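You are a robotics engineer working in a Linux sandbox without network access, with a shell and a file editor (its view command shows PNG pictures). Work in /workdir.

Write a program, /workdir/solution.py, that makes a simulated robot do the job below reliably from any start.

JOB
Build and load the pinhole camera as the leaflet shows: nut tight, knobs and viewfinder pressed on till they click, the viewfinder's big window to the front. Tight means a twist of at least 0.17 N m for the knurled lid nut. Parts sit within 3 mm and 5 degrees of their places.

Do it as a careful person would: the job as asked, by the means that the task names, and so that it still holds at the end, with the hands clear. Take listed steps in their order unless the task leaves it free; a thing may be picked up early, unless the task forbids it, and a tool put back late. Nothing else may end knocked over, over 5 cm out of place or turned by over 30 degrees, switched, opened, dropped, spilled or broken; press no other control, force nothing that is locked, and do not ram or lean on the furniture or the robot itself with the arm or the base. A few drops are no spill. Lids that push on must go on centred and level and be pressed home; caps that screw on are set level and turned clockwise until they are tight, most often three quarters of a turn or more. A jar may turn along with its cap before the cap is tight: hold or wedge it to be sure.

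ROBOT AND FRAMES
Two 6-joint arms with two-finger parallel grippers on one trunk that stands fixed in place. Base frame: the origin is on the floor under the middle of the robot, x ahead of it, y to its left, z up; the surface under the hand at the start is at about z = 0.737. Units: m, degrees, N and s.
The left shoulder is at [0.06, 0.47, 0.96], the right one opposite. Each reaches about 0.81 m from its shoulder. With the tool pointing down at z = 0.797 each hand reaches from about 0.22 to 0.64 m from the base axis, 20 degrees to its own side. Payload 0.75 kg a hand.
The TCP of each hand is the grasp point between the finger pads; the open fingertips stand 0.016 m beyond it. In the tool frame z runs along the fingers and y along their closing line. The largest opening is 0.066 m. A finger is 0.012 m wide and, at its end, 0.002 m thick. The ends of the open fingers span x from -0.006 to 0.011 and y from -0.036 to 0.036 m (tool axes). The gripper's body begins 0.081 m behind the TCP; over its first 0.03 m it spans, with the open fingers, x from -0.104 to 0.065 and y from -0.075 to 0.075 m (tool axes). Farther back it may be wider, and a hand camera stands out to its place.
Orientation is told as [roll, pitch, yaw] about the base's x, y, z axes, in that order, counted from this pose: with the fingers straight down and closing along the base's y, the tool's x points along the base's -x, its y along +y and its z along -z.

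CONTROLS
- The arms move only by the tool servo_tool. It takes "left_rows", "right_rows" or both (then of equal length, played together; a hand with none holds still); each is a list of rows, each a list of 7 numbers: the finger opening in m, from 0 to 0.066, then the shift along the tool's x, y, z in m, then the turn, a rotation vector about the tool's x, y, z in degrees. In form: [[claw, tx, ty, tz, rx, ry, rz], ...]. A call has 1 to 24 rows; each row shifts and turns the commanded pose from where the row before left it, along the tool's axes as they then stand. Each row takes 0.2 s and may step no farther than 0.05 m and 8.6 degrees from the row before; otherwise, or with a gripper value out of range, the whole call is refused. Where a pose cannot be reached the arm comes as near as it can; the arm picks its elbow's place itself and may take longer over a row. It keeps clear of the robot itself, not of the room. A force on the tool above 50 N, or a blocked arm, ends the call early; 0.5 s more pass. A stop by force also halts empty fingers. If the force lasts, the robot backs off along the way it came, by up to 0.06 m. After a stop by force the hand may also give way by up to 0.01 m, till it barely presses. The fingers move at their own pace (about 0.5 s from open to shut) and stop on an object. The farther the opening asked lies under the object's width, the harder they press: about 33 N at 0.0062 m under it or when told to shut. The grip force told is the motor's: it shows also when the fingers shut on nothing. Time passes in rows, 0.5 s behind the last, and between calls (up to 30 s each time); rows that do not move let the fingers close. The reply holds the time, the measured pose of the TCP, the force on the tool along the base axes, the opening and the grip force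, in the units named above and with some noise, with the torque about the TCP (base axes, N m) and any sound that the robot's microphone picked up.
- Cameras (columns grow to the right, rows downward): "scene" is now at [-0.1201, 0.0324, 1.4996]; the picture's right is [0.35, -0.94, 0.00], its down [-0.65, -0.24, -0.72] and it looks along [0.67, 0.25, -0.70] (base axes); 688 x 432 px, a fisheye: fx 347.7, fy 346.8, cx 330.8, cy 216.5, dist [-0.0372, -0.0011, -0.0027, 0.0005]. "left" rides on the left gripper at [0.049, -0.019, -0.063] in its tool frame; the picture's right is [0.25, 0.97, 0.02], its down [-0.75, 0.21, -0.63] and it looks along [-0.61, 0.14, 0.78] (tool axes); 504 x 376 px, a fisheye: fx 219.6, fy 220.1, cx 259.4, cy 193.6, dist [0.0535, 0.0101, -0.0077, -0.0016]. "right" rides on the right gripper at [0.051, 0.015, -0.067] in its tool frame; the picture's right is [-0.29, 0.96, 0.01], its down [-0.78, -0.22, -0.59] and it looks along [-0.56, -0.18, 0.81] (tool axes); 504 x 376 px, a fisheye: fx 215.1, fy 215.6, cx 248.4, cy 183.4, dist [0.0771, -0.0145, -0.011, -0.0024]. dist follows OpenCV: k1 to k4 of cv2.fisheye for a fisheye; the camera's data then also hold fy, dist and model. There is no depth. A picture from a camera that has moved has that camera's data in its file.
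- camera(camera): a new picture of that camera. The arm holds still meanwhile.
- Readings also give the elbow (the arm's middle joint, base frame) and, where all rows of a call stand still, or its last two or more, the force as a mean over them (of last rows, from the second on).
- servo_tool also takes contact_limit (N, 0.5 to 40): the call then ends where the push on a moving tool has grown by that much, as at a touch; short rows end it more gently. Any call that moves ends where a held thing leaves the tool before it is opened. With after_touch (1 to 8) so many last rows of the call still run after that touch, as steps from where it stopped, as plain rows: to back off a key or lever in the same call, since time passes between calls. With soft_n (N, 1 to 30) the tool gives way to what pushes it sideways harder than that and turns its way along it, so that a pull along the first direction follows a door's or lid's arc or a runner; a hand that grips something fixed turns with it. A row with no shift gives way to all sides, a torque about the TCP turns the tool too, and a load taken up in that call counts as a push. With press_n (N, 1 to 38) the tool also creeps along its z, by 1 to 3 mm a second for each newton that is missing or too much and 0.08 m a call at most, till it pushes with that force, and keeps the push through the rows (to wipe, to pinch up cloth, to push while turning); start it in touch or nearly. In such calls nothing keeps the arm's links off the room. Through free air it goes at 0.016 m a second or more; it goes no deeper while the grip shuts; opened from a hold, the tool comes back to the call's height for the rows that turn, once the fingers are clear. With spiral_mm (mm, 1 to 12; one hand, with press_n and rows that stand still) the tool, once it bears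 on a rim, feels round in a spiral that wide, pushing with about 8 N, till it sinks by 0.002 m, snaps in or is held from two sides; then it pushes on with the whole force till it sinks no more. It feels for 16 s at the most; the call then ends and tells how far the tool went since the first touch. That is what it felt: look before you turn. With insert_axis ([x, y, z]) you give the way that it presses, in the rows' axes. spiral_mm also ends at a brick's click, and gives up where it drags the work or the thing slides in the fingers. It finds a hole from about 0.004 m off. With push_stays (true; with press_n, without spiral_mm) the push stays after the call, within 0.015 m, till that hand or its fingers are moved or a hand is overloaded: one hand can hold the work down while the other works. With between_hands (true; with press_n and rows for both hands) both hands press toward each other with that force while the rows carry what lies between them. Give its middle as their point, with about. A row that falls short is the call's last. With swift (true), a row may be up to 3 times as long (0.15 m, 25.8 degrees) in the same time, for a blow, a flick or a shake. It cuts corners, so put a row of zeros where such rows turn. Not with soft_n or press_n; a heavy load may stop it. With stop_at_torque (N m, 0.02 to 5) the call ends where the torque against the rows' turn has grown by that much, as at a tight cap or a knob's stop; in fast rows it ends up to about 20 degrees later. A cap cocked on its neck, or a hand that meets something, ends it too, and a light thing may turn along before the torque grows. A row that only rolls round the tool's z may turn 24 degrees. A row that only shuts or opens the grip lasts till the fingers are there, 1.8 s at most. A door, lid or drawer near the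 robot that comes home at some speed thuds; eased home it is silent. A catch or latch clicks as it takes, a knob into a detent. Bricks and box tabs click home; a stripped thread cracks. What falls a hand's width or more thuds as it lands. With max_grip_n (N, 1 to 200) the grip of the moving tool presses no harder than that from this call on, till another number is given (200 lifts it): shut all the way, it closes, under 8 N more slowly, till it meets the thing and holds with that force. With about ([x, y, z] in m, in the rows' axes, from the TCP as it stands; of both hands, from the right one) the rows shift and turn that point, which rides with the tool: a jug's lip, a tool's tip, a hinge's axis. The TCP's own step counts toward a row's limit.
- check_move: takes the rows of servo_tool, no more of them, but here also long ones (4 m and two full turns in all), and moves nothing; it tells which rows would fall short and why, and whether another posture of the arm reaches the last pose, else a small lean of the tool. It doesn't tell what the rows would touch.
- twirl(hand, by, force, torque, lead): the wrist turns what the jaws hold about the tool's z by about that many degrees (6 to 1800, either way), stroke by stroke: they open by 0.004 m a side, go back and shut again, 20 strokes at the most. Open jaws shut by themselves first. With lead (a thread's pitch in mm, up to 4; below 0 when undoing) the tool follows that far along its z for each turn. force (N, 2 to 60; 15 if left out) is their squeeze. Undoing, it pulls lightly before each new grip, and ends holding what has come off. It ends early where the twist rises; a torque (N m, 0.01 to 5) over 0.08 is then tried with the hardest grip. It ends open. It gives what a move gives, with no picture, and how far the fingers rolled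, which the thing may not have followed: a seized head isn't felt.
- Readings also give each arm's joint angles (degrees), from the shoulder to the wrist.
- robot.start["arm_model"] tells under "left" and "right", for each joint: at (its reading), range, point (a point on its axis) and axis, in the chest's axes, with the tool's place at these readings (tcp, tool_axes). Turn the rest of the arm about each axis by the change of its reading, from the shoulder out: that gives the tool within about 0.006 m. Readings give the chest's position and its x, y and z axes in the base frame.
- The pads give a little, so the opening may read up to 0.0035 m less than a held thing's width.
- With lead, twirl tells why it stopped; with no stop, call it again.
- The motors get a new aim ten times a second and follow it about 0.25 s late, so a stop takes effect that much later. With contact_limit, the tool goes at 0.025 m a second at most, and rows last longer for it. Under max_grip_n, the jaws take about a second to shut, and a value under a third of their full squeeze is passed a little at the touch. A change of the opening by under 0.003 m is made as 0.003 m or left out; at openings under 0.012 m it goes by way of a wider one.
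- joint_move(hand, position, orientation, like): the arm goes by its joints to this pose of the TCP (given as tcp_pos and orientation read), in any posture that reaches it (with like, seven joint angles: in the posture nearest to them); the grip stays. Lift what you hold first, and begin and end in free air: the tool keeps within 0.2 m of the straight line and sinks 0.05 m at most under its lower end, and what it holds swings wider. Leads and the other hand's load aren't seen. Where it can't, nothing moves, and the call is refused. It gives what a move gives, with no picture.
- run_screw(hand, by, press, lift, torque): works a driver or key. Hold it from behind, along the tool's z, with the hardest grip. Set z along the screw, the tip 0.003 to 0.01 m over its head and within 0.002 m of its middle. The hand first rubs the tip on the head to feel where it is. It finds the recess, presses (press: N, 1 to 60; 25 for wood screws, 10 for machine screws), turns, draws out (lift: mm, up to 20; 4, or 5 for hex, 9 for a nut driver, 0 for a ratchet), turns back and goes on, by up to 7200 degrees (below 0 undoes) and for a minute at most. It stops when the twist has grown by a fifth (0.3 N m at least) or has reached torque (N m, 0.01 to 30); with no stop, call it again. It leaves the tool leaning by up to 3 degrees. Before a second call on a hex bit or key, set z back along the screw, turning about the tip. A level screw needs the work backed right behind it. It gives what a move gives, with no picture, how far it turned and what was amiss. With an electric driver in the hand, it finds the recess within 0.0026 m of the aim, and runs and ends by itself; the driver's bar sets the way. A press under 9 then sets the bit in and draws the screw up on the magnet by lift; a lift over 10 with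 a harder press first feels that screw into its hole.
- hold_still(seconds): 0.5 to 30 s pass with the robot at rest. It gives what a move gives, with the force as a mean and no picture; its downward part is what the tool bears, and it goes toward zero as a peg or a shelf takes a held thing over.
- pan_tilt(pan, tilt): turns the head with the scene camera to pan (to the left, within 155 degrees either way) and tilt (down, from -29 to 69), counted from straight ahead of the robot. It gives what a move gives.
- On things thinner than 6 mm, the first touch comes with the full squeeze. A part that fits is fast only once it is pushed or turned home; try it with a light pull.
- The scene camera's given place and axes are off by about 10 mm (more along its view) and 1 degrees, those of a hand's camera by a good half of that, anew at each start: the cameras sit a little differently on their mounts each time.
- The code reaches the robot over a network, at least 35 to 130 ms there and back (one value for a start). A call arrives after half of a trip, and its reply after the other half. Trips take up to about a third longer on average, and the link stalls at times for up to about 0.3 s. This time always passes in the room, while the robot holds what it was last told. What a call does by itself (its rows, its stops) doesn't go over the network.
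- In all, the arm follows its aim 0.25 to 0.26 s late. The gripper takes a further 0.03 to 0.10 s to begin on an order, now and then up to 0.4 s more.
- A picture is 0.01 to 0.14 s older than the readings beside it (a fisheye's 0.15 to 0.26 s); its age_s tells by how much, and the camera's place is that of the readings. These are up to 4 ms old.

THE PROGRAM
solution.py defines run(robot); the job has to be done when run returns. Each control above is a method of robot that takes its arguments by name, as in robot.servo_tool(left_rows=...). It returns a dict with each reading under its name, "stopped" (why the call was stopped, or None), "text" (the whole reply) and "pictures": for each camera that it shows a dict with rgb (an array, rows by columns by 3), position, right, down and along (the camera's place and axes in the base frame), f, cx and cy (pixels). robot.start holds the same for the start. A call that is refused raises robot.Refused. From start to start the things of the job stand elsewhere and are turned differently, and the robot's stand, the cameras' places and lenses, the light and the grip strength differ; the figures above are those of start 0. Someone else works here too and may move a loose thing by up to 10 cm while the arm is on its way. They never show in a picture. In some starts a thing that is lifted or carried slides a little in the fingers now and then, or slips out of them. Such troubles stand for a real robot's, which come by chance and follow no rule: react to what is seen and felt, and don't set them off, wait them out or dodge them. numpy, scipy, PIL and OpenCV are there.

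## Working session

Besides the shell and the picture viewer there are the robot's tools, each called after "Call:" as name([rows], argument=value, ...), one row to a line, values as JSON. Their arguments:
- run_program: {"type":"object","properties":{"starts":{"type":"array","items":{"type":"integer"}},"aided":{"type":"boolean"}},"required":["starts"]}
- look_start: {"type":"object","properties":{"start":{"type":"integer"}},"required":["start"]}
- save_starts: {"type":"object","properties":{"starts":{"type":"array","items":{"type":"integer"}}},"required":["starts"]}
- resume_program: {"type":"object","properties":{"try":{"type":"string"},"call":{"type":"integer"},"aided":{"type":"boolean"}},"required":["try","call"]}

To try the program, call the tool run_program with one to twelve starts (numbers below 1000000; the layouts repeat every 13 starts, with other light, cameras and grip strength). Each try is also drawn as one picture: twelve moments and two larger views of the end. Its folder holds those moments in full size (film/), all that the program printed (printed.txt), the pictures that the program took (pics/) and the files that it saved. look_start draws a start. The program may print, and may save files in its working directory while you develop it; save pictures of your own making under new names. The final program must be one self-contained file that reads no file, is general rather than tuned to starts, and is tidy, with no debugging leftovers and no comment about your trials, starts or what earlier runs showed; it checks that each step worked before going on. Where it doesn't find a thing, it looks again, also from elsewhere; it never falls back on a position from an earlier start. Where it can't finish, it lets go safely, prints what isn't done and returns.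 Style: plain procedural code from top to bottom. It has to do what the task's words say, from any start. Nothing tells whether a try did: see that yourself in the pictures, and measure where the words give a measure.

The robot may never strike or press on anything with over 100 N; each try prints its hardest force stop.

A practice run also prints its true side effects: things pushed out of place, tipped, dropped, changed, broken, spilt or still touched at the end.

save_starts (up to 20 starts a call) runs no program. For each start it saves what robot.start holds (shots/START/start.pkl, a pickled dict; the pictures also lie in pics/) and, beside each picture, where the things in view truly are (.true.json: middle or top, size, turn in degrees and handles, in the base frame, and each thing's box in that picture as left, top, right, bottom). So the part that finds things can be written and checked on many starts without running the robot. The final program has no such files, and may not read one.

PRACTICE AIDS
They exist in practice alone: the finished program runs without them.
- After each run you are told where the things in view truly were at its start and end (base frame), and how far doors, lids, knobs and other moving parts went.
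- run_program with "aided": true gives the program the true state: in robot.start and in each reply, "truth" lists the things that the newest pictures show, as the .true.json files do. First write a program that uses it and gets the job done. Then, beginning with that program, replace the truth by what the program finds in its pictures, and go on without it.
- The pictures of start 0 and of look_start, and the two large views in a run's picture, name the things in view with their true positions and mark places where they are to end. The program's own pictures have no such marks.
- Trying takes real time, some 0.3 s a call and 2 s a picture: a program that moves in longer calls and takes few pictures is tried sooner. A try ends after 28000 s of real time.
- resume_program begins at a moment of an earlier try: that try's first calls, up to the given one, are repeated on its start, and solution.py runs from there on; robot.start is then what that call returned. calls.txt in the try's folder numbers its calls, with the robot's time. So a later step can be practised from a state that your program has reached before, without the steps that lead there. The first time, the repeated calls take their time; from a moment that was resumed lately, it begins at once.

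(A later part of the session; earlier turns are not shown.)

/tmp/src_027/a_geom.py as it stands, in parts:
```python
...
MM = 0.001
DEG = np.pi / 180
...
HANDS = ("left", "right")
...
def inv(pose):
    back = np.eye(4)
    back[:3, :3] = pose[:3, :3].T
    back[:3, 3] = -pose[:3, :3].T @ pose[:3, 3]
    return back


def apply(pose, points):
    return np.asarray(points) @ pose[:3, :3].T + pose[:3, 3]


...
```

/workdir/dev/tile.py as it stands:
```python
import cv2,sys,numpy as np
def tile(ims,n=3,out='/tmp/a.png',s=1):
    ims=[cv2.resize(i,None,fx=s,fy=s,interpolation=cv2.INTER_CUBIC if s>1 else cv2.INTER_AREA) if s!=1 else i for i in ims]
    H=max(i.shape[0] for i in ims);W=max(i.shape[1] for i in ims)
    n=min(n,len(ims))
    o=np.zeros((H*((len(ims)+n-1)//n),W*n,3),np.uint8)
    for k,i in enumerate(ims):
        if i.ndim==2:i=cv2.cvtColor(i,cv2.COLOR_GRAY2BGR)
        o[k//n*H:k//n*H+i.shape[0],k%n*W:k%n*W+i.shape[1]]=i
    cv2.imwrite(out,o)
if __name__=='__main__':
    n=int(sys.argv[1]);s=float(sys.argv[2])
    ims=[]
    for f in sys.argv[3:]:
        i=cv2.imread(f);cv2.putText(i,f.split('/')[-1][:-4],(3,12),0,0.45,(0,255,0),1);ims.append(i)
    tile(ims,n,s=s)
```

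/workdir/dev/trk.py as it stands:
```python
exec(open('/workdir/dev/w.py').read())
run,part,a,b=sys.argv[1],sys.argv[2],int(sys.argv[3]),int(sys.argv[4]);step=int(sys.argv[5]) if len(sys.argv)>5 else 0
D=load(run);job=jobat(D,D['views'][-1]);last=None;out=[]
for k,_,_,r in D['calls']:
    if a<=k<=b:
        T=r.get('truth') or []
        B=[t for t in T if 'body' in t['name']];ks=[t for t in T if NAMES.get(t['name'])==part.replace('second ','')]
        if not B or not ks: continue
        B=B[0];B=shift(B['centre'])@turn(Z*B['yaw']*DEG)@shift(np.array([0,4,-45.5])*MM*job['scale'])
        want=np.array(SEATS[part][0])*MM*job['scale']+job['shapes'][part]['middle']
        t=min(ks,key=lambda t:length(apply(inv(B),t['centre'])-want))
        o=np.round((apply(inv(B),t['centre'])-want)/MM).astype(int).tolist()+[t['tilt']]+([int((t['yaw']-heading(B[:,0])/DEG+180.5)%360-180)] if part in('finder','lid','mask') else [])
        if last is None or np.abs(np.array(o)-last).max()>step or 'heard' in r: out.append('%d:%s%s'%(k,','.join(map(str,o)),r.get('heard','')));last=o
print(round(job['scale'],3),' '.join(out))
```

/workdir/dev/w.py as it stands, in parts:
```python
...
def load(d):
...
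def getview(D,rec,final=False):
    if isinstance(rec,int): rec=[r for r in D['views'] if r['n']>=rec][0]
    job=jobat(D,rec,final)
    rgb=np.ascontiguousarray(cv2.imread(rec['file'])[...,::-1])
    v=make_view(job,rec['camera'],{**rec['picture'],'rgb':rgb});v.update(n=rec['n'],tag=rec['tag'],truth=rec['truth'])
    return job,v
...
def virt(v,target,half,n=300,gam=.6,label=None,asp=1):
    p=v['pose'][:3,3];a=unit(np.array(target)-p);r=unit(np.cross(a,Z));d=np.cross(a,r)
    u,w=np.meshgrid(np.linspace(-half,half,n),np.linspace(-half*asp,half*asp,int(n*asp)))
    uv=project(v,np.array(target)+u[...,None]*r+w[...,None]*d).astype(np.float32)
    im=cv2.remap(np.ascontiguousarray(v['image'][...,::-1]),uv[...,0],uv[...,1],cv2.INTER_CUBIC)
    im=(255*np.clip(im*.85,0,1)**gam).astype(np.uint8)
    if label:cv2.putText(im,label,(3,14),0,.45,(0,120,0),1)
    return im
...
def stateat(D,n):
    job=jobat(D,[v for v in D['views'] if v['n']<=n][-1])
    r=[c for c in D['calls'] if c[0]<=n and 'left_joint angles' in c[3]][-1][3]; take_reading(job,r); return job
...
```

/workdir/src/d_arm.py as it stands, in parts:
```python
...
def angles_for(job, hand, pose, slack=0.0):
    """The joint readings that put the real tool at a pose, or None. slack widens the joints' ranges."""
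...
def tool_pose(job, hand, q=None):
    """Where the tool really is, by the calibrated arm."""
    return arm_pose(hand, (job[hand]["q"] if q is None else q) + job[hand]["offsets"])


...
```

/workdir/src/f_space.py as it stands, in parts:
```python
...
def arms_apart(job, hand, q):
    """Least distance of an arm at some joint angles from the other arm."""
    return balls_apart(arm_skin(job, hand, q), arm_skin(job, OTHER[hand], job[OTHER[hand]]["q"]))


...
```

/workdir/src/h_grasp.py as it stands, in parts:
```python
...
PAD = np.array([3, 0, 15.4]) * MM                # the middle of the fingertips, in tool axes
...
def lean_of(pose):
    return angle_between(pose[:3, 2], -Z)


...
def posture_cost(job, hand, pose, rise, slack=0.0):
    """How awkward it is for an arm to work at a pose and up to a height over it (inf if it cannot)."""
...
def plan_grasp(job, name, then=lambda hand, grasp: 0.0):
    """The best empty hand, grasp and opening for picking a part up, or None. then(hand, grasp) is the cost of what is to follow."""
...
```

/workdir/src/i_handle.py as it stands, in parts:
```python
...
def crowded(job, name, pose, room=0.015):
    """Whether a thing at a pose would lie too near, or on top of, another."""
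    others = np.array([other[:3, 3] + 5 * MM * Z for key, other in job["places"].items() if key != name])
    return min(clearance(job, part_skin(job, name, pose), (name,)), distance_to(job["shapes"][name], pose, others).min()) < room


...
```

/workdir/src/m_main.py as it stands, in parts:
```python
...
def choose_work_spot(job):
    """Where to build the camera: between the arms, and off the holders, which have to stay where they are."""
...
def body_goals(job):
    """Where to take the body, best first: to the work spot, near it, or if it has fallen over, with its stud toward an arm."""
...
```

```bash
cd /workdir && ./s 031; ./n 031_60 150 420 | head -90
```

```text
44: survey@72 move:to@72 fseee MASK@271 fse PLATE@334 fse SHUTTER@405 fse FILM@459 fse SPOOL@515 fse LID@565 fse NUT@612 //// TIGHT:T,z0.61 fse KNOB@883 fsee KNOB@966 fse FINDER@1038 END@1039 | The camera is built and loaded
48: survey@80[WRONG shutter 6 mm -179 deg] move:to@80 fseee MASK@256 fse PLATE@316 fse SHUTTER@377 fse FILM@453 fse SPOOL@531 f move:lid@531 f 564LEFT STRAINED:right@565 LOST:lid@565 survey@590 fsee LID@674 fse NUT@720 ///// TIGHT:T,z0.49 fse KNOB@1085 fse KNOB@1154 fse FINDER@1216 END@1217 | The camera is built and loaded
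54: survey@79[WRONG shutter 8 mm 178 deg] move:second@79 move:to@105 fse MASK@224 fse PLATE@275 fse SHUTTER@337 fse STRAINED:left@382 FILM@393 fse SPOOL@451 f move:lid@451 fse LID@524 f move:nut@524 fse NUT@586 ///// TIGHT:T,z0.57 fs meeting:0.871@849 se KNOB@891 ffse KNOB@969 fse FINDER@1056!![1, 0, 0] y8 t0 END@1057 | The camera is built and loaded
55: survey@87[WRONG shutter 8 mm 179 deg] move:film@87 move:to@105 118FORCE STRAINED:left@119 move:to@139 fse MASK@253 fse PLATE@301 fse SHUTTER@385 fsese FILM@491 fse SPOOL@604 fsee LID@714 f move:nut@714 724LEFT STRAINED:right@725 LOST:nut@725 survey@753 f move:nut@753 STRAINED:right@770 fse NUT@814 ///// TIGHT:T,z0.86 fs meeting:0.608@1083 se KNOB@1123 fse KNOB@1189 fse FINDER@1267 END@1268 | The camera is built and loaded
57: survey@72 move:to@72 fse MASK@186 fse PLATE@238 fse SHUTTER@320 fse FILM@385 fse SPOOL@444 fse LID@493 fse NUT@537 //// TIGHT:T,z0.75 fse KNOB@782 fse KNOB@833 fse FINDER@883 END@884 | The camera is built and loaded
58: survey@79[   WRONG shutter 9 mm -178 deg ] move:to@79 fseee MASK@257 fse PLATE@318 fse SHUTTER@406 fse FILM@471 fse STRAINED:right@537 SPOOL@553 f move:lid@553 fse LID@631 fse NUT@684 TIGHT:F,z4.22 ///// TIGHT:T,z1.22 fsee KNOB@1114 fse KNOB@1172 fse FINDER@1230 END@1231 | The camera is built and loaded
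59: survey@83[WRONG shutter 10 mm 179 deg WRONG finder 6 mm -178 deg] move:lid@83 move:to@102 121{'stopped in row 11 (right hand)': 'the arm was blocked; the commanded pose is n STRAINED:right@122 123FORCE STRAINED:right@124 125{'stopped in row 14 (right hand)': 'the arm was blocked; the commanded pose is n STRAINED:right@126 127FORCE STRAINED:right@128 129FORCE STRAINED:right@130 131{'stopped in row 15 (right hand)': 'the arm was blocked; the commanded pose is n STRAINED:right@132 133FORCE STRAINED:right@134 135FORCE STRAINED:right@136 137{'stopped in row 13 (right hand)': 'the arm was blocked; the commanded pose is n STRAINED:right@138 move:to@173 forget:body@178 survey@197[WRONG shutter 10 mm 179 deg WRONG finder 6 mm -178 deg] move:to@197 fse MASK@309 fse PLATE@373 fse SHUTTER@450 fse STRAINED:right@517 f forget:film@546 survey@605[film] [WRONG finder 6 mm -178 deg WRONG body 24 mm -15 deg] survey@659[film] [WRONG finder 6 mm -178 deg WRONG body 24 mm -15 deg] survey@720[film] [WRONG finder 6 mm -178 deg WRONG body 24 mm -15 deg] survey@779[film] [WRONG finder 6 mm -178 deg WRONG body 24 mm -15 deg] survey@838[film] [WRONG finder 6 mm -178 deg WRONG body 24 mm -15 deg] END@838 | 
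60: survey@88[WRONG shutter 5 mm 179 deg WRONG finder 0 mm 177 deg] move:to@88 fs 168LEFT STRAINED:left@169 LOST:mask@169 survey@220[mask] [WRONG shutter 7 mm -179 deg WRONG finder 0 mm 177 deg] survey@276[mask] [WRONG shutter 5 mm 179 deg WRONG finder 0 mm 177 deg] survey@325[mask] [WRONG shutter 6 mm 179 deg WRONG finder 0 mm 177 deg] survey@376[mask] [WRONG shutter 5 mm 179 deg WRONG finder 0 mm 177 deg] survey@428[mask] [WRONG shutter 5 mm -179 deg WRONG finder 0 mm 177 deg] END@428 | 
61: survey@74[WRONG shutter 8 mm -179 deg] move:to@74 fse MASK@231 fse PLATE@285 fse SHUTTER@360 fse FILM@426 fse SPOOL@493 f move:lid@493 fse LID@554 fse NUT@605 //// TIGHT:T,z0.34 fse KNOB@1034 fse KNOB@1098 fse FINDER@1158 END@1159 | The camera is built and loaded
62: survey@79[WRONG shutter 10 mm 179 deg] move:to@79 move:to@138 fse MASK@220 fse PLATE@293 fse SHUTTER@368 fssfse FILM@535 fse SPOOL@604 fse LID@660 fse NUT@713 ///// TIGHT:T,z0.55 fse KNOB@1067 fse KNOB@1140 f move:finder@1145 f move:finder@1172 fse FINDER@1247 END@1248 | The camera is built and loaded
63: survey@114[WRONG shutter 4 mm -178 deg] move:film@114 move:to@132 fse MASK@254 fse PLATE@306 fse SHUTTER@387 fse FILM@444 fse SPOOL@543 f move:lid@543 fs 576LEFT STRAINED:right@577 LOST:lid@577 survey@600 fse LID@644 f move:nut@644 fse NUT@711 ///// TIGHT:T,z0.82 fs meeting:0.688@954 se KNOB@1025 fse KNOB@1102 f move:finder@1108 fse FINDER@1174 END@1175 | The camera is built and loaded
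64: survey@76[WRONG finder 8 mm -179 deg] move:to@76 97LEFT STRAINED:right@98 LOST:body@98 survey@121[WRONG finder 8 mm -179 deg] move:to@121 fse MASK@244 fse PLATE@302 fse SHUTTER@384 fse FILM@452 fse SPOOL@521 f move:lid@521 fseeee LID@712 f move:nut@712 fse NUT@773 ///// TIGHT:T,z0.64 fse 1096FORCE fse KNOB@1180 fse KNOB@1244 fse FINDER@1305 END@1306 | The camera is built and loaded
151 body right 0.737 1.01 0.991 731 [330 -0.2] -75.5
151 bring body [] [0 0.2 0 0 0 0.5]
151 fetch mask ('left', 0.88, 1)
156 place slide holder 0.967 346 [0.1 -0.1 -0.1] [-0.5 0.7 0]
156 holder moved [0.9 -1.3 0.2 -0.7 1 0.1]
156 place mask 0.935 552 [-0.3 0.1 -1.6] [0.3 0.2 0.1]
163 down -0.931 [0.2 -0.5]
165 closed mask 1.8 2.97 [-0.5 0.9 -1.1]
167 came along 0.983 178 0.767 17.5
167 seat mask left True 0.015
168 REPLY servo_tool {'stopped in row 24 (left hand)': 'the held thing left the tool; the commanded pose is now the measured one'}
169 STRAINED left [-0.2 0 -1.1]
169 LOST mask
191 place slide holder 0.868 190 [0.9 0.2 -0.7] [0.7 0.5 0.5]
191 holder moved [0.5 0.5 -0.7 0.6 0.2 0.5]
191 nests slide holder ['mask'] [0]
192 spot [330 -0.2 819.4] 149 1 None
196 spot [409.3 -183.9 756.6] 83.2 2 None
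201 spot [249 -316 739.4] 27.2 2 None
202 spot [330 -0.2 819.4] 149 1 None
206 spot [554.5 -261.2 746.7] 149 2 None
210 spot [409.3 -183.9 756.6] 83.2 2 None
211 spot [432.8 390.1 755.1] 123 1 None
215 spot [825 -565 739.4] 27.5 2 None
220 spot [765 -571 739.4] 39.3 2 None
220 survey ['mask'] ['WRONG shutter 7 mm -179 deg' 'WRONG finder 0 mm 177 deg']
241 place slide holder 0.755 280 [-0.6 0.1 0] [-0.6 -1 -0.2]
241 holder moved [-1.2 -0.2 0.4 -0.7 -1.1 -0.4]
241 nests slide holder ['mask'] [0]
242 spot [330 -0.2 819.4] 149 1 None
246 spot [409.3 -183.9 756.6] 83.2 2 None
247 spot [330 -0.2 819.4] 149 1 None
251 spot [554.5 -261.2 746.7] 149 2 None
257 spot [409.3 -183.9 756.6] 83.2 2 None
263 spot [249 -403 739.4] 14.1 2 None
269 spot [504 362 739.4] 16.4 2 None
270 spot [431.1 390.2 755.4] 123 1 None
276 spot [795 -85 739.4] 36.4 2 None
276 survey ['mask'] ['WRONG shutter 5 mm 179 deg' 'WRONG finder 0 mm 177 deg']
295 place slide holder 0.851 212 [0.6 0.8 -1.6] [-0.9 -1.1 -0.3]
295 holder moved [1 1.2 -1.8 -1 -1.4 -0.7]
295 nests slide holder ['mask'] [0]
296 spot [330 -0.2 819.4] 149 1 None
300 spot [409.3 -183.9 756.6] 83.2 2 None
301 spot [330 -0.2 819.4] 149 1 None
305 spot [554.5 -261.2 746.7] 149 2 None
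311 spot [409.3 -183.9 756.6] 83.2 2 None
312 spot [431.6 391.8 753.6] 123 1 None
316 spot [834 -571 739.4] 33.7 2 None
320 spot [768 -571 739.4] 33.1 2 None
325 spot [792 -85 739.4] 27.3 2 None
325 survey ['mask'] ['WRONG shutter 6 mm 179 deg' 'WRONG finder 0 mm 177 deg']
345 place slide holder 0.846 267 [-1.1 -1.3 2.2] [1.6 1 0.4]
345 holder moved [-0.9 -1.2 1.6 1.6 1.3 0.6]
345 nests slide holder ['mask'] [0]
346 spot [330 -0.2 819.4] 149 1 None
350 spot [409.3 -183.9 756.6] 83.2 2 None
354 spot [249 -307 739.4] 11.2 2 None
356 spot [330 -0.2 819.4] 149 1 None
360 spot [554.5 -261.2 746.7] 149 2 None
365 spot [409.3 -183.9 756.6] 83.2 2 None
366 spot [431.2 389.9 755.2] 123 1 None
371 spot [795 -82 739.4] 38.7 2 None
376 spot [249 -538 739.4] 39.9 2 None
376 survey ['mask'] ['WRONG shutter 5 mm 179 deg' 'WRONG finder 0 mm 177 deg']
397 place slide holder 0.838 280 [0 0 0.1] [-0.5 0.2 -0.1]
397 holder moved [0.2 -0.3 0.3 -0.6 0.4 0.4]
397 nests slide holder ['mask'] [0]
402 spot [372 11 739.4] 14.1 2 None
403 spot [330 -0.2 819.4] 149 1 None
407 spot [409.3 -183.9 756.6] 83.2 2 None
408 spot [330 -0.2 819.4] 149 1 None
412 spot [554.5 -261.2 746.7] 149 2 None
417 spot [409.3 -183.9 756.6] 83.2 2 None
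```

```bash
cd /workdir && cat src/e_look.py | sed -n 1,186p | head -120; cat > /tmp/t1.py <<'E'
exec(open('/workdir/dev/w.py').read())
D=load('031_60')
ims=[]
for r in D['views']:
    if 398<=r['n']<=403:
        job,v=getview(D,r); ims.append(virt(v,np.array([.335,0,.81]),.1,450,label=str(r['n'])))
tile(ims)
E
python3 /tmp/t1.py
```

```text
# ---------------------------------------------------------------- taking pictures

OPEN = 0.066
FINGER_TIP = np.array([(-1.3, 0, 15.4), (8.5, 0, 15.4), (8.5, 2.0, 15.4), (-1.3, 2.0, 15.4)]) * MM   # y from the pad outwards
FINGER_ROOT = np.array([(-28.4, 7.6, -60), (23.7, 7.6, -60), (23.7, 35.2, -60), (-28.4, 35.2, -60)]) * MM
KNUCKLE = np.array([(-30, 7, -110), (30, 36, -34)]) * MM
FINGER_EDGES = np.array([((-1.9, 0.17, 13.69), (-21.23, 5.58, -40)), ((0.2, 0, 15.45), (7.0, 0, 15.45)),
                         ((8.73, 2.5, 14.29), (15.65, 17.57, -20))]) * MM
WORK_AREA = np.array([(0.24, -0.62), (0.86, 0.62)])


def pixel_grid(image, step=1):
    return np.dstack(np.meshgrid(np.arange(0, image.shape[1], step), np.arange(0, image.shape[0], step)))


def in_work_area(points):
    return np.all((points[..., :2] > WORK_AREA[0]) & (points[..., :2] < WORK_AREA[1]), -1)


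def finger_depth(view, mount, width):
    """How far away a hand's fingers are at each pixel (inf beside them), for a camera at a pose in the tool's frame."""
    ways = rays({**view, "pose": mount}, pixel_grid(view["rgb"], 2) + 0.5).astype(np.float32)
    depth = np.full(ways.shape[:2], np.inf)
    wedge = [(unit(np.cross(FINGER_ROOT[k] - FINGER_ROOT[k - 1], FINGER_TIP[k] - FINGER_ROOT[k])), FINGER_TIP[k]) for k in range(4)]
    wedge += [(Z, FINGER_TIP[0]), (-Z, FINGER_ROOT[0])]
    knuckle = [(sign * axis, corner) for sign, corner in zip((-1, 1), KNUCKLE) for axis in (X, Y, Z)]
    knuckle[-1] = (unit((1, 0, 0.62)), np.array([16, 0, -20]) * MM)
    knuckle.append((unit((-1, 0, 1.1)), np.array([16, 0, -20]) * MM))
    for side in ((1, 1, 1), (1, -1, 1)):
        eye = mount[:3, 3] * side - Y * width / 2
        for faces in (wedge, knuckle):
            near, far = np.full(depth.shape, 6 * MM), np.full(depth.shape, 1.0)
            for normal, point in faces:
                speed = ways @ (normal * side) + 1e-9
                meets = ((point - eye) @ normal + 0.3 * MM) / speed
                near, far = np.where(speed < 0, np.maximum(near, meets), near), np.where(speed > 0, np.minimum(far, meets), far)
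            depth = np.where(near < far, np.minimum(near, depth), depth)
    return ndimage.minimum_filter(np.kron(depth, np.ones((2, 2))), 3)[:len(view["rgb"]), :view["rgb"].shape[1]]


def make_view(job, camera, picture):
    """A picture with its camera's best known pose, in colours relative to the table, and its usable pixels."""
    view = {key: picture[key] for key in ("f", "fy", "cx", "cy", "dist", "rgb")}
    axes = Rotation.from_matrix(np.column_stack([picture["right"], picture["down"], picture["along"]])).as_matrix()
    view.update(camera=camera, table=job["table"], pose=frame(*axes.T, picture["position"]))
    rgb = view["rgb"].astype(np.float32)
    free = np.zeros(rgb.shape[:2], bool)
    free[2:-2, 2:-2] = True
    free &= np.linalg.norm(pixel_grid(rgb) - np.array(rgb.shape[1::-1]) / 2, axis=2) < rgb.shape[1] / 2 - 5
    view["fingers"] = np.full(free.shape, np.inf)
    if camera in HANDS:
        arm = job[camera]
        view.update(q=arm["q"], width=arm["width"])
        if arm["fingers_seen"]:
            view["pose"] = tool_pose(job, camera) @ arm["mount"]
            free &= np.isinf(finger_depth(view, arm["mount"], arm["width"]))
            view["fingers"] = finger_depth(view, inv(tool_pose(job, OTHER[camera])) @ view["pose"], job[OTHER[camera]]["width"])
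    table = in_work_area(on_level(view, pixel_grid(rgb, 4), job["table"])) & free[::4, ::4]
    colours = rgb[::4, ::4][table if table.sum() > 300 else free[::4, ::4]]
    brightness = colours.min(1)
    white = np.median(colours[brightness >= 0.8 * np.percentile(brightness, 93)], 0)
    view.update(image=rgb / np.maximum(white, 10), free=free.astype(np.float32))
    return view


def snap(job, camera):
    return make_view(job, camera, job["robot"].camera(camera=camera)["pictures"][camera])


# ---------------------------------------------------------------- calibration

def fit_fingers(view, mount):
    """The hand camera's pose on the tool, from the outline of the open fingers. Also gives the share found."""
    counts = (40, 8, 40)
    points = np.vstack([np.linspace(a, b, n) for (a, b), n in zip(FINGER_EDGES, counts)]) + Y * view["width"] / 2
    along = np.repeat(unit(FINGER_EDGES[:, 1] - FINGER_EDGES[:, 0]), counts, axis=0)
    inside = np.tile((0, view["width"] / 2 + 6 * MM, -5 * MM), (len(points), 1))
    points, along, inside = (np.vstack([a, a * (1, -1, 1)]) for a in (points, along, inside))
    spread = np.array([8 * MM, 8 * MM, 14 * MM, 0.4 * DEG, 0.4 * DEG, 0.4 * DEG])

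    def seen_from(change):
        return {**view, "pose": mount @ moved(np.eye(4), change * spread)}

    def pixels_and_normals(change):
        trial = seen_from(change)
        pixels = project(trial, points)
        normals = unit(project(trial, points + 1e-4 * along) - pixels)[:, ::-1] * (1, -1)
        return pixels, normals * np.sign(np.sum((pixels - project(trial, inside)) * normals, 1))[:, None]

    results = []
    for guess in np.random.default_rng(0).normal(size=(80, 3)) * np.linspace(0, 1.3, 80)[:, None]:
        change = np.append(guess, np.zeros(3))
        for reach in (40, 25, 12, 6, 3):
            pixels, normals = pixels_and_normals(change)
            place, strength = edge_peaks(view, pixels, normals, np.full((len(points), 3), 1.6), reach)
            pick = np.argmax(strength * np.exp(-(place / reach) ** 2), 1)
            place, strength = (a[np.arange(len(points)), pick] for a in (place, strength))
            goal = pixels + normals * place[:, None]
            change = least_squares(lambda c: np.append(np.sum((project(seen_from(c), points) - goal) * normals, 1) * strength, c / 2),
                                   change, loss="soft_l1", f_scale=reach / 8, max_nfev=10).x
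        results.append((float(np.mean((np.abs(place) < 0.7) & (strength > 0.2))), seen_from(change)["pose"]))
        if results[-1][0] > 0.68:
            break
    return max(results, key=lambda result: result[0])


def note_body(job, view, found):
    """Keep a sighting of the body for the calibration."""
    to_camera = np.kron(np.eye(2), view["pose"][:3, :3].T)
    seen = inv(view["pose"]) @ found["pose"]
    swing = np.eye(6)
    swing[:3, 3:] = np.cross(np.eye(3), seen[:3, 3]).T
    doubt = to_camera @ np.linalg.inv(found["information"] + np.eye(6)) @ to_camera.T
    doubt += swing @ np.diag(np.repeat([0.25 * MM, 0.06 * DEG], 3) ** 2) @ swing.T
    job["sightings"].append({"hand": view["camera"], "q": view["q"], "seen": seen, "scale": job["scale"],
                             "stand": job["stand"], "weights": np.linalg.cholesky(np.linalg.inv(doubt)).T})


def calibrate(job):
    """Fit the joints' offsets, the cameras' mounts, the kit's size and the table's height to all sightings of the body.
```

View /tmp/a.png

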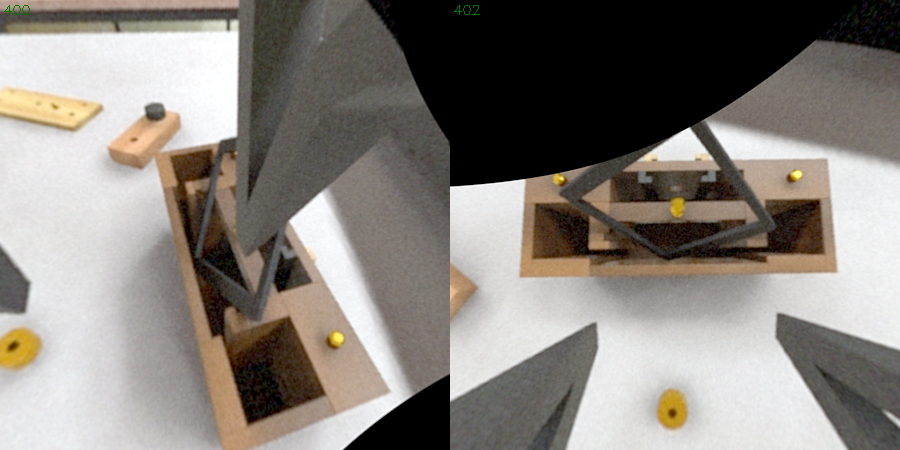

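```bash
cd /workdir; cat dev/qs.py; python3 dev/qs.py 031_59 right 116 140; ls dev/x_*
```

```text
exec(open('/workdir/dev/w.py').read())
run,h,a,b=sys.argv[1],sys.argv[2],int(sys.argv[3]),int(sys.argv[4])
D=load(run);job=jobat(D,D['views'][-1]);q0=None
for k,nm,kw,r in D['calls']:
    if a-1<=k<=b and nm=='servo_tool':
        take_reading(job,r);q=job[h]['q'].copy()
        if q0 is not None and h+'_rows' in kw:
            T=np.eye(4)
            for row in kw[h+'_rows']: T=T@shift(np.array(row[1:4]))@turn(np.array(row[4:])*DEG)
            qa=arm_angles(h,arm_pose(h,q0)@T)
            print(k,'cmd',None if qa is None else np.round((qa-q0)/DEG,2),'got',np.round((q-q0)/DEG,2),'t',np.round(job[h]['torques'][:3],1))
        q0=q
print(q/DEG)
116 cmd [ 0.    0.   -0.01 -0.85 -0.35  0.42] got [ 0.03  0.02  0.02 -0.53 -0.38  0.02] t [-0.3 -2.6 -1. ]
117 cmd [ 0. -0.  0. -0. -0.  0.] got [-0.01 -0.14 -0.11 -0.1  -0.22  0.03] t [ 0.  -4.2 -1.1]
118 cmd [ 0.  0.  0.  0. -0. -0.] got [0. 0. 0. 0. 0. 0.] t [-0.2 -4.3 -0.7]
119 cmd [ 0.11 -4.13  0.25 -0.26  1.56  0.17] got [-0.02 -0.11 -0.44 -0.3   2.07  0.16] t [-0.2  7.   2.5]
121 cmd [ 0.02 -7.09 -2.75 -0.69 10.18  0.9 ] got [ 0.17 -0.37 -1.41 -1.11  7.16  1.15] t [-0.3 -0.6  0.1]
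122 cmd [ 0.  0.  0.  0. -0. -0.] got [-0.   -0.02  0.02  0.   -0.03 -0.  ] t [ 0.1  0.3 -0.8]
123 cmd [ 0.   -8.84 -3.02 -0.54  9.76  0.62] got [-0.1  -0.13 -0.18  0.09  1.52 -0.17] t [-0.1 -0.3  0.4]
124 cmd [ 0. -0.  0.  0. -0. -0.] got [-0.01  0.01 -0.02  0.   -0.   -0.  ] t [ 0.  -0.4  0.4]
125 cmd [-0.   -8.98 -2.9  -0.54  9.78  0.65] got [-0.03 -0.43 -1.1  -0.7   6.73  0.63] t [ 0.1 -0.2 -0. ]
126 cmd [-0. -0.  0.  0. -0. -0.] got [-0.   -0.01  0.02 -0.04 -0.09 -0.  ] t [-0.1  0.  -0.2]
127 cmd [ 0.   -8.94 -2.91 -0.39  9.82  0.46] got [-0.05 -0.05 -1.19 -0.35  6.71  0.59] t [-0.1 -0.4  0.3]
128 cmd [-0. -0.  0.  0. -0. -0.] got [0. 0. 0. 0. 0. 0.] t [-0.  -0.2  0.5]
129 cmd [-0.01 -9.07 -2.86 -0.32 10.    0.38] got [-0.05 -0.26 -0.06 -0.29  3.93  0.27] t [-0.2 -1.7 -3.3]
130 cmd [ 0. -0.  0.  0. -0. -0.] got [ 0.01 -0.01  0.02  0.   -0.04  0.  ] t [-0.1 -1.9 -3.4]
131 cmd [ 0.   -9.45 -3.25 -0.27  9.24  0.28] got [ 0.02  0.05 -2.71 -0.42  6.6   0.45] t [-0.4  0.5 -0.8]
132 cmd [-0. -0.  0.  0. -0. -0.] got [ 0.    0.02 -0.03  0.   -0.01  0.  ] t [-0.1  0.5 -0.8]
133 cmd [-0.   -8.27 -3.   -0.23  9.35  0.23] got [-0.02 -0.01 -0.04 -0.1   3.21  0.26] t [-0.   0.7 -0.7]
134 cmd [-0. -0. -0. -0.  0. -0.] got [ 0.   -0.01  0.03 -0.   -0.05 -0.01] t [-0.2  0.7 -0.7]
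135 cmd [-0.   -8.06 -3.   -0.03  9.23  0.21] got [ 0.   -0.   -0.89 -0.16  5.18  0.31] t [-0.1  1.4 -0.1]
136 cmd [ 0. -0.  0. -0. -0.  0.] got [ 0.   -0.01  0.    0.   -0.04  0.  ] t [-0.   0.7 -0.4]
137 cmd [ 0.   -9.27 -2.97 -0.01 10.52  0.21] got [-0.05 -0.15 -0.38 -0.01  5.73  0.25] t [ 0.2 -0.2 -1.5]
138 cmd [-0.  0. -0.  0.  0. -0.] got [ 0.    0.01  0.   -0.   -0.01 -0.  ] t [ 0.   0.1 -1.3]
139 cmd [-0.   -9.45 -3.    0.   10.3   0.19] got [-0.25 -6.52 -2.93  0.12 10.55  0.22] t [0.  8.  4.3]
140 cmd [-0.23  1.69  0.21  0.1  -0.06 -0.07] got [-0.14 -0.16  0.43  0.08 -0.63 -0.14] t [0.3 4.  0.6]
[38.77 48.21 38.14  7.41 96.25  2.36]
dev/x_lift.py
```

```bash
cd /workdir && cat > dev/bodyq.py <<'E'
exec(open('/workdir/dev/w.py').read())
note=lambda *a:None
for d in sorted(sum([glob.glob('/workdir/runs/%s_start*'%r) for r in sys.argv[1:]],[]),key=lambda d:int(d.split('start')[-1])%13):
    D=load(d);N=D['notes']
    m=[l for l in N if 'move to' in l and 'None' not in l];c=[l for l in N if 'closed body' in l]
    if not c: continue
    job=stateat(D,int(m[0].split()[0]));hand='left' if 'left' in m[0] else 'right'
    q=stateat(D,int(c[0].split()[0]))[hand]['q']
    out=None
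    choose_work_spot(job)
    for i,goal in enumerate([g for g in body_goals(job) if not crowded(job,'body',g)]):
        plan=plan_grasp(job,'body',lambda hand,grasp:posture_cost(job,hand,goal@grasp['pose'],.03))
        if plan:
            t=job['places']['body']@plan['pose'];out=(i,plan['hand'],round(plan['cost'],2),round(lean_of(t)/DEG),plan['width']/MM//1,np.round(angles_for(job,plan['hand'],t)[1:3]/DEG),np.round(angles_for(job,plan['hand'],goal@plan['pose'])[1:3]/DEG));break
    print(int(d.split('start')[-1])%13,d.split('/')[-1],m[0].split('(')[1],np.round(q[1:3]/DEG),sum('its limit' in l or 'blocked' in l for l in N),'->',out)
E
python3 dev/bodyq.py 030 031
```

```text
2 031_start54 'right', 0.03, 0) [29. 90.] 0 -> (0, 'right', np.float64(0.06), 0, np.float64(6.0), array([30., 90.]), array([45., 62.]))
3 031_start55 'left', 0.87, 23) [55. 47.] 1 -> (0, 'left', np.float64(0.87), 23, np.float64(6.0), array([55., 47.]), array([54., 49.]))
5 031_start44 'left', 0.94, 30) [54. 52.] 0 -> (0, 'left', np.float64(1.7), 22, np.float64(5.0), array([62., 35.]), array([41., 76.]))
5 031_start57 'left', 0.94, 30) [54. 52.] 0 -> (0, 'left', np.float64(1.77), 22, np.float64(5.0), array([62., 34.]), array([40., 76.]))
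6 031_start58 'left', 0.11, 0) [43. 68.] 0 -> (0, 'left', np.float64(0.11), 0, np.float64(6.0), array([43., 68.]), array([45., 63.]))
7 030_start59 'right', 1.25, 38) [57. 48.] 2 -> (1, 'right', np.float64(1.44), 38, np.float64(6.0), array([58., 45.]), array([31., 98.]))
7 031_start59 'right', 1.26, 38) [56. 49.] 9 -> (1, 'right', np.float64(1.44), 38, np.float64(6.0), array([58., 45.]), array([31., 98.]))
8 031_start60 'left', 0.71, 22) [56. 48.] 0 -> (0, 'left', np.float64(0.79), 22, np.float64(5.0), array([56., 48.]), array([38., 83.]))
9 031_start48 'left', 0.85, 22) [57. 43.] 0 -> (0, 'left', np.float64(1.39), 22, np.float64(5.0), array([57., 44.]), array([34., 86.]))
9 031_start61 'left', 0.86, 22) [56. 45.] 0 -> (0, 'left', np.float64(1.35), 22, np.float64(5.0), array([57., 43.]), array([34., 87.]))
10 031_start62 'left', 0.48, 15) [51. 51.] 0 -> (0, 'left', np.float64(0.48), 15, np.float64(6.0), array([52., 51.]), array([46., 61.]))
11 031_start63 'right', 0.09, 0) [ 12. 122.] 0 -> (0, 'right', np.float64(0.09), 0, np.float64(6.0), array([ 12., 122.]), array([45., 64.]))
12 031_start64 'right', 0.05, 0) [49. 56.] 1 -> (0, 'right', np.float64(0.05), 0, np.float64(6.0), array([49., 56.]), array([46., 62.]))
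```

```bash
cd /workdir && cat dev/x_lift.py; cat dev/ed.py; ./n 031_59 490 548; ./n 031_58 684 730
```

```text
def draw_in(job, hand):
    arm = job[hand]
    def say(tag):
        note('X', tag, arm['q'][1:5] / DEG, arm['torques'], job['reading'][hand + '_force'], job['reading'][hand + '_ft_torque'], job['reading'][hand + '_tcp_pos'][2] * 1000, job['reading']['stopped'])
    def step(sh, el, pace, still=3):
        d = np.array([0, sh, el, 0, -sh - el, 0]) * DEG
        ok = send(job, hand, [arm['aim_q'] + d] * (1 + still), pace); say((sh, el, pace)); return ok
    say('start')
    for _ in range(10): step(-0.3, 0, 0.004)
    for pace in (0.002, 0.004, 0.008): step(-2, 0, pace, 0)
    for _ in range(5): step(0, 0.3, 0.004)
    for _ in range(6): step(0.3, 0, 0.004)
    for _ in range(5): step(0, 0.6, 0.004)
    raise StopRun()
import os;os.chdir('/workdir')
def sub(f,*pairs):
    s=open(f).read()
    for a,b in zip(pairs[::2],pairs[1::2]):
        assert a in s,(f,a); s=s.replace(a,b)
    open(f,'w').write(s)
def between(f,a,b,new):
    s=open(f).read();i=s.index(a);j=s.index(b,i) if b else len(s);open(f,'w').write(s[:i]+new+s[j:])
490 rub -4.98 [-1 -1.9 -0.2] -2.47
497 sight 3 0.809 [-0.8 0.7 -1.3 -0.8 -0.6 0]
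497 entered [-1.1 0.1 62.7 -0.7 0.6 0.4] 70.4
501 lower 53.6 [-1.1 0.9 51.1 -0.1 0.2 -0.2] -1.45
502 lower 44.4 [-2.6 1.5 49.1 0.4 0.4 0] 3.29
503 lower 35.3 [-1.4 1.7 37.1 0.1 0.4 -0.1] -2.61
504 lower 26.1 [-2 1.2 28.4 0.1 0.3 0.1] -2.59
505 lower 17 [-1.5 1.1 17.4 0 0.1 -0.2] -2.29
517 STRAINED right [-0.1 8.4 4.5]
519 place body 0.171 569 [-0.5 6.5 -1.5] [0.8 -1.1 2.9]
523 rub 3.06 [-1.9 -2 0.1] -5.49
524 rub 3.06 [-1.8 -2.2 -1.8] -4.9
525 rub 3.21 [0.3 0.1 0.2] -4.29
526 rub 3.03 [-0.2 -1.8 -0.3] -5.99
527 rub 2.93 [0.2 0.6 1.4] -4.72
528 rub 2.92 [-0.7 -0.5 -0.9] -6.24
529 rub 3.14 [-3.2 -2.4 2.5] -6.33
529 tamp 3.14
538 rub 3.13 [-1.2 -3.2 -0.1] -6.17
539 rub 3.07 [-0.4 -0.1 -1.4] -4.47
540 rub 2.96 [1 1.9 -0.4] -4.74
541 rub 2.85 [1.4 1.9 -1.1] -3.86
542 rub 3.11 [-1.4 -2.1 1.5] -5.49
543 rub 3.21 [-1.3 -1.7 -1.8] -4.12
544 rub 3.08 [-1.2 -3.5 -0.1] -5.29
544 tamp 2.08
546 fetch film None
546 forget film None
684 place body 0.726 728 [-0.4 -0.2 0.2] [0.1 -0.3 0]
684 FITTED nut TRUE off [0.2 -0.6 4.2] yaw 112 tilt 0
688 place body 0.783 1026 [0.3 0.2 0.3] [0 0 -0.1]
692 place body 0.776 411 [1.6 -0.2 -0.2] [0.1 -0.3 0.4]
695 reach [0.9 0.7 -0.2 -0.4 -0.2 0.4]
696 reach [0 -0.7 1.3 0.3 -0.4 -0.3]
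698 steady left 50 58.6
699 place body 0.725 660 [-2.1 -0.1 0.5] [-0.5 0.9 -0.3]
713 down 7.71 [-0.6 0.5]
717 TIGHT False TRUE off [0.2 -0.6 4.2] yaw 112 tilt 0
723 place body 0.805 717 [0.3 -1 0.3] [0.3 0.3 0]
725 place body 0.795 422 [0 0.6 -0.7] [-0.1 -0.2 0.1]
727 reach [-0.8 0.1 0 0 -0.3 0.1]
728 reach [0 0 0 0.1 -0.5 0.2]
730 steady right 58 58.6
```

```bash
cd /workdir && python3 dev/qs.py 031_59 right 504 518; python3 dev/trk.py 031_59 film 503 519; python3 dev/qs.py 031_58 right 700 714; python3 dev/trk.py 031_58 nut 700 714 3;  python3 - <<'E'
exec(open('/workdir/dev/w.py').read())
D=load('031_58')
for n in range(700,715):
    job=stateat(D,n);print(n,apply(inv(job['places']['body'])@tool_pose(job,'right'),PAD)/MM, round(arms_apart(job,'right',job['right']['q'])/MM,1), job['left']['torques'][:3], job['right']['width'])
E
```

```text
504 cmd [ 0.25  0.47  0.87 -0.22 -1.34  0.3 ] got [ 0.08  0.68  0.36 -0.02 -0.93 -0.03] t [-0.4 -2.6 -1.9]
505 cmd [ 0.01  0.54  0.73 -0.01 -1.27  0.02] got [ 0.02  0.71  0.75 -0.12 -1.31  0.35] t [-0.4 -2.3 -2.1]
506 cmd [-0.01 -0.    0.02  0.    1.03 -0.28] got [ 0.01 -0.06  0.47 -0.06 -0.37 -0.11] t [-0.1 -1.7 -3.5]
507 cmd [-0.   -0.02  0.03 -0.    0.09 -0.  ] got [-0.   -0.    0.    0.01 -0.   -0.03] t [ 0.  -1.7 -3.5]
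508 cmd [ 0.   -0.01  0.02  0.    0.18 -0.  ] got [ 0.13 -0.02 -0.01 -0.08  0.74 -0.04] t [ 0.  -0.6 -0.2]
509 cmd [-0.   -0.    0.01 -0.34 -0.71  0.  ] got [ 0.02  0.09 -0.16 -0.07  0.11  0.03] t [ 0.1 -2.   1.7]
510 cmd [-0.   -0.02  0.03 -0.19 -0.29 -0.01] got [-0.   -0.02  0.29 -0.17 -0.53 -0.01] t [ 0.2 -1.9 -1.5]
511 cmd [-0.    0.01 -0.02 -0.07 -0.17  0.  ] got [0. 0. 0. 0. 0. 0.] t [ 0.3 -2.3  1. ]
512 cmd [ 0.   -0.01  0.01 -0.09 -0.14  0.01] got [ 0.04  0.01 -0.01 -0.11  0.    0.08] t [ 0.4 -2.5 -0.4]
513 cmd [ 0.    0.   -0.01 -0.09 -0.12 -0.  ] got [0. 0. 0. 0. 0. 0.] t [ 0.5 -2.4 -0.3]
514 cmd [-0.    0.   -0.   -0.08 -0.13 -0.01] got [0. 0. 0. 0. 0. 0.] t [ 0.2 -2.3 -0.3]
515 cmd [-0.    0.   -0.   -0.08 -0.13 -0.01] got [ 0.1   0.02 -0.04 -0.39 -0.24  0.19] t [ 0.2 -3.1 -0.6]
516 cmd [ 0. -0.  0.  0.  0. -0.] got [ 0.02  0.01 -0.01 -0.11 -0.03  0.07] t [ 0.4 -2.7  0.6]
517 cmd [ 0.18 -3.79 -4.21  0.06  5.2   0.18] got [-0.   -0.84 -2.3  -0.04  3.77  0.03] t [-0.1  8.4  4.5]
518 cmd [ 0. -0.  0.  0. -0. -0.] got [ 0.02 -1.17 -1.09 -0.04  0.48 -0.27] t [-0.   7.1  2.4]
[62.5  50.02 46.35  5.11 76.35 10.15]
1.067 503:-1,1,37,0 504:-1,1,28,1 505:-1,1,17,1 506:0,1,16,1 508:2,0,16,1 509:2,0,15,1 510:1,0,14,1 515:1,1,14,1 516:2,1,14,2 517:2,0,24,9 518:-1,1,0,0
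701 cmd [-0.14  1.31 -1.26  0.19 -0.21 -0.63] got [-0.01  1.18 -0.19  0.01 -0.72 -0.01] t [ 0.2 -2.3  1.7]
702 cmd [-0.    0.01 -0.02 -0.59  0.4   0.  ] got [-0.05  0.05 -0.14 -0.07  0.33 -0.53] t [ 0.5 -1.6  1.9]
703 cmd [-0.14  0.92  1.8   0.56 -2.36  0.14] got [-0.18  1.18  0.43  0.11 -1.25 -0.1 ] t [ 0.5 -2.8 -1.5]
704 cmd [ 0.    0.27  0.02  0.21 -0.03  0.16] got [-0.    0.2   0.33  0.11 -0.47  0.15] t [ 0.3 -2.5 -1. ]
705 cmd [ 0.01 -2.82 -0.07  0.02  0.03 -0.01] got [ 0.   -0.34  0.1   0.18  0.02  0.17] t [0.1 4.4 0.6]
706 cmd [-0.01  2.8   0.08 -0.01 -0.24 -0.  ] got [-0.12  0.4   0.26  0.04 -0.29 -0.03] t [ 0.5 -1.7  0.7]
707 cmd [ 0.01 -2.98 -0.09  0.42 -0.12 -0.44] got [-0.07 -0.7   0.02  0.23 -0.41 -0.12] t [ 0.4  3.7 -0.1]
708 cmd [-0.02  2.95  0.01  0.19  0.62 -0.2 ] got [-0.02  0.75 -0.1   0.29  0.56 -0.41] t [-0.  -1.9  2. ]
709 cmd [ 0.01 -3.01  0.05 -0.   -0.66  0.  ] got [ 0.04 -0.26 -0.24  0.18 -0.25 -0.  ] t [-0.1  3.4  0.9]
710 cmd [ 0.01  0.02 -0.04 -0.4   0.74  0.52] got [-0.03 -0.33 -0.1  -0.4   0.71  0.58] t [-0.3  4.1  1.4]
711 cmd [-0.    2.76  0.02  0.45 -0.72 -0.64] got [ 0.12  0.51  0.    0.21 -0.45 -0.26] t [-0.3 -1.8  0.9]
712 cmd [-0.    0.01 -0.01 -0.62  0.01 -0.01] got [ 0.01  0.02  0.14 -0.22 -0.41 -0.33] t [ 0.1 -1.3 -1.2]
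713 cmd [-0.   -2.89  0.   -0.14  0.38  0.39] got [-0.01 -0.99 -0.05 -0.35  0.47  0.48] t [0.  4.3 0.3]
714 cmd [ 0.07 -1.72 -3.68  0.12  4.53 -0.15] got [ 0.02 -1.44 -3.27  0.09  4.35 -0.27] t [0.4 4.7 2.8]
[59.19 44.64 54.4   0.51 80.86  2.38]
1.045 700:0,-1,4,0
700 [ -0.74  -4.39 116.1 ] 46.7 [ 0.28 -2.06  1.63] 0.0336
701 [ -1.78  -3.49 105.82] 40.7 [ 0.2  -1.98  1.71] 0.0336
702 [ -0.78  -3.41 106.02] 41.6 [ 0.25 -2.    1.7 ] 0.0336
703 [ 0.02 -2.56 92.54] 34.3 [ 0.23 -2.    1.75] 0.0336
704 [-0.05 -3.13 88.97] 32.8 [ 0.2  -2.09  1.65] 0.0336
705 [-0.62 -3.47 91.65] 33.8 [ 0.31 -2.02  1.73] 0.0336
706 [ 0.89 -3.6  86.57] 32.4 [ 0.19 -2.05  1.72] 0.0336
707 [-1.35 -1.51 93.09] 34.1 [ 0.17 -2.03  1.59] 0.0336
708 [ 0.32 -4.49 86.58] 32.8 [ 0.23 -2.02  1.78] 0.0336
709 [-2.33 -3.2  90.22] 32.6 [ 0.05 -2.04  1.73] 0.0336
710 [-0.09 -2.98 93.93] 35.2 [ 0.13 -2.08  1.72] 0.0336
711 [-1.83 -3.96 89.06] 32.2 [ 0.26 -2.07  1.62] 0.0336
712 [-1.91 -2.92 88.14] 31.7 [ 0.14 -2.04  1.69] 0.0336
713 [-1.36 -1.37 97.78] 36.4 [ 0.14 -1.94  1.73] 0.0336
714 [ -3.05   0.09 128.33] 50.8 [ 0.16 -2.01  1.73] 0.0336
```

```bash
cd /workdir && python3 - <<'E'
exec(open('/workdir/dev/w.py').read())
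D=load('031_59')
for k,nm,kw,r in D['calls']:
    if 514<=k<=519: print(k,nm,[x[0] for x in kw.get('right_rows',[])][:3],r['right_grip_width'],r['right_grasp_force'],r['clock'],r.get('heard'),r['stopped'])
import glob
for d in sorted(glob.glob('/workdir/runs/03[01]_start*')):
    D=pickle.load(open(d+'/dev.pkl','rb'))
    for k,nm,kw,r in D['calls']:
        for h in HANDS:
            if h+'_rows' in kw and kw[h+'_rows'][-1][0]>0 and abs(kw[h+'_rows'][-1][0]-r[h+'_grip_width'])>.002: print(d[-11:],k,h,kw[h+'_rows'][-1][0],r[h+'_grip_width'],r[h+'_grasp_force'],len(kw[h+'_rows']))
E
```

```text
514 servo_tool [0.0, 0.0, 0.0] 0.0237 33.1 1169.5 None None
515 servo_tool [0.0, 0.0, 0.0] 0.0237 32.4 1170.9 None None
516 servo_tool [0.03366904885887998, 0.03366904885887998] 0.0243 0.1 1176.7 None None
517 servo_tool [0.03366904885887998, 0.03366904885887998, 0.03366904885887998] 0.0246 0.1 1179.7 None None
518 servo_tool [0.066, 0.066] 0.066 0.1 1185.4 None NoneTraceback (most recent call last):
  File "<stdin>", line 4, in <module>
KeyError: 'right_grip_width'
```

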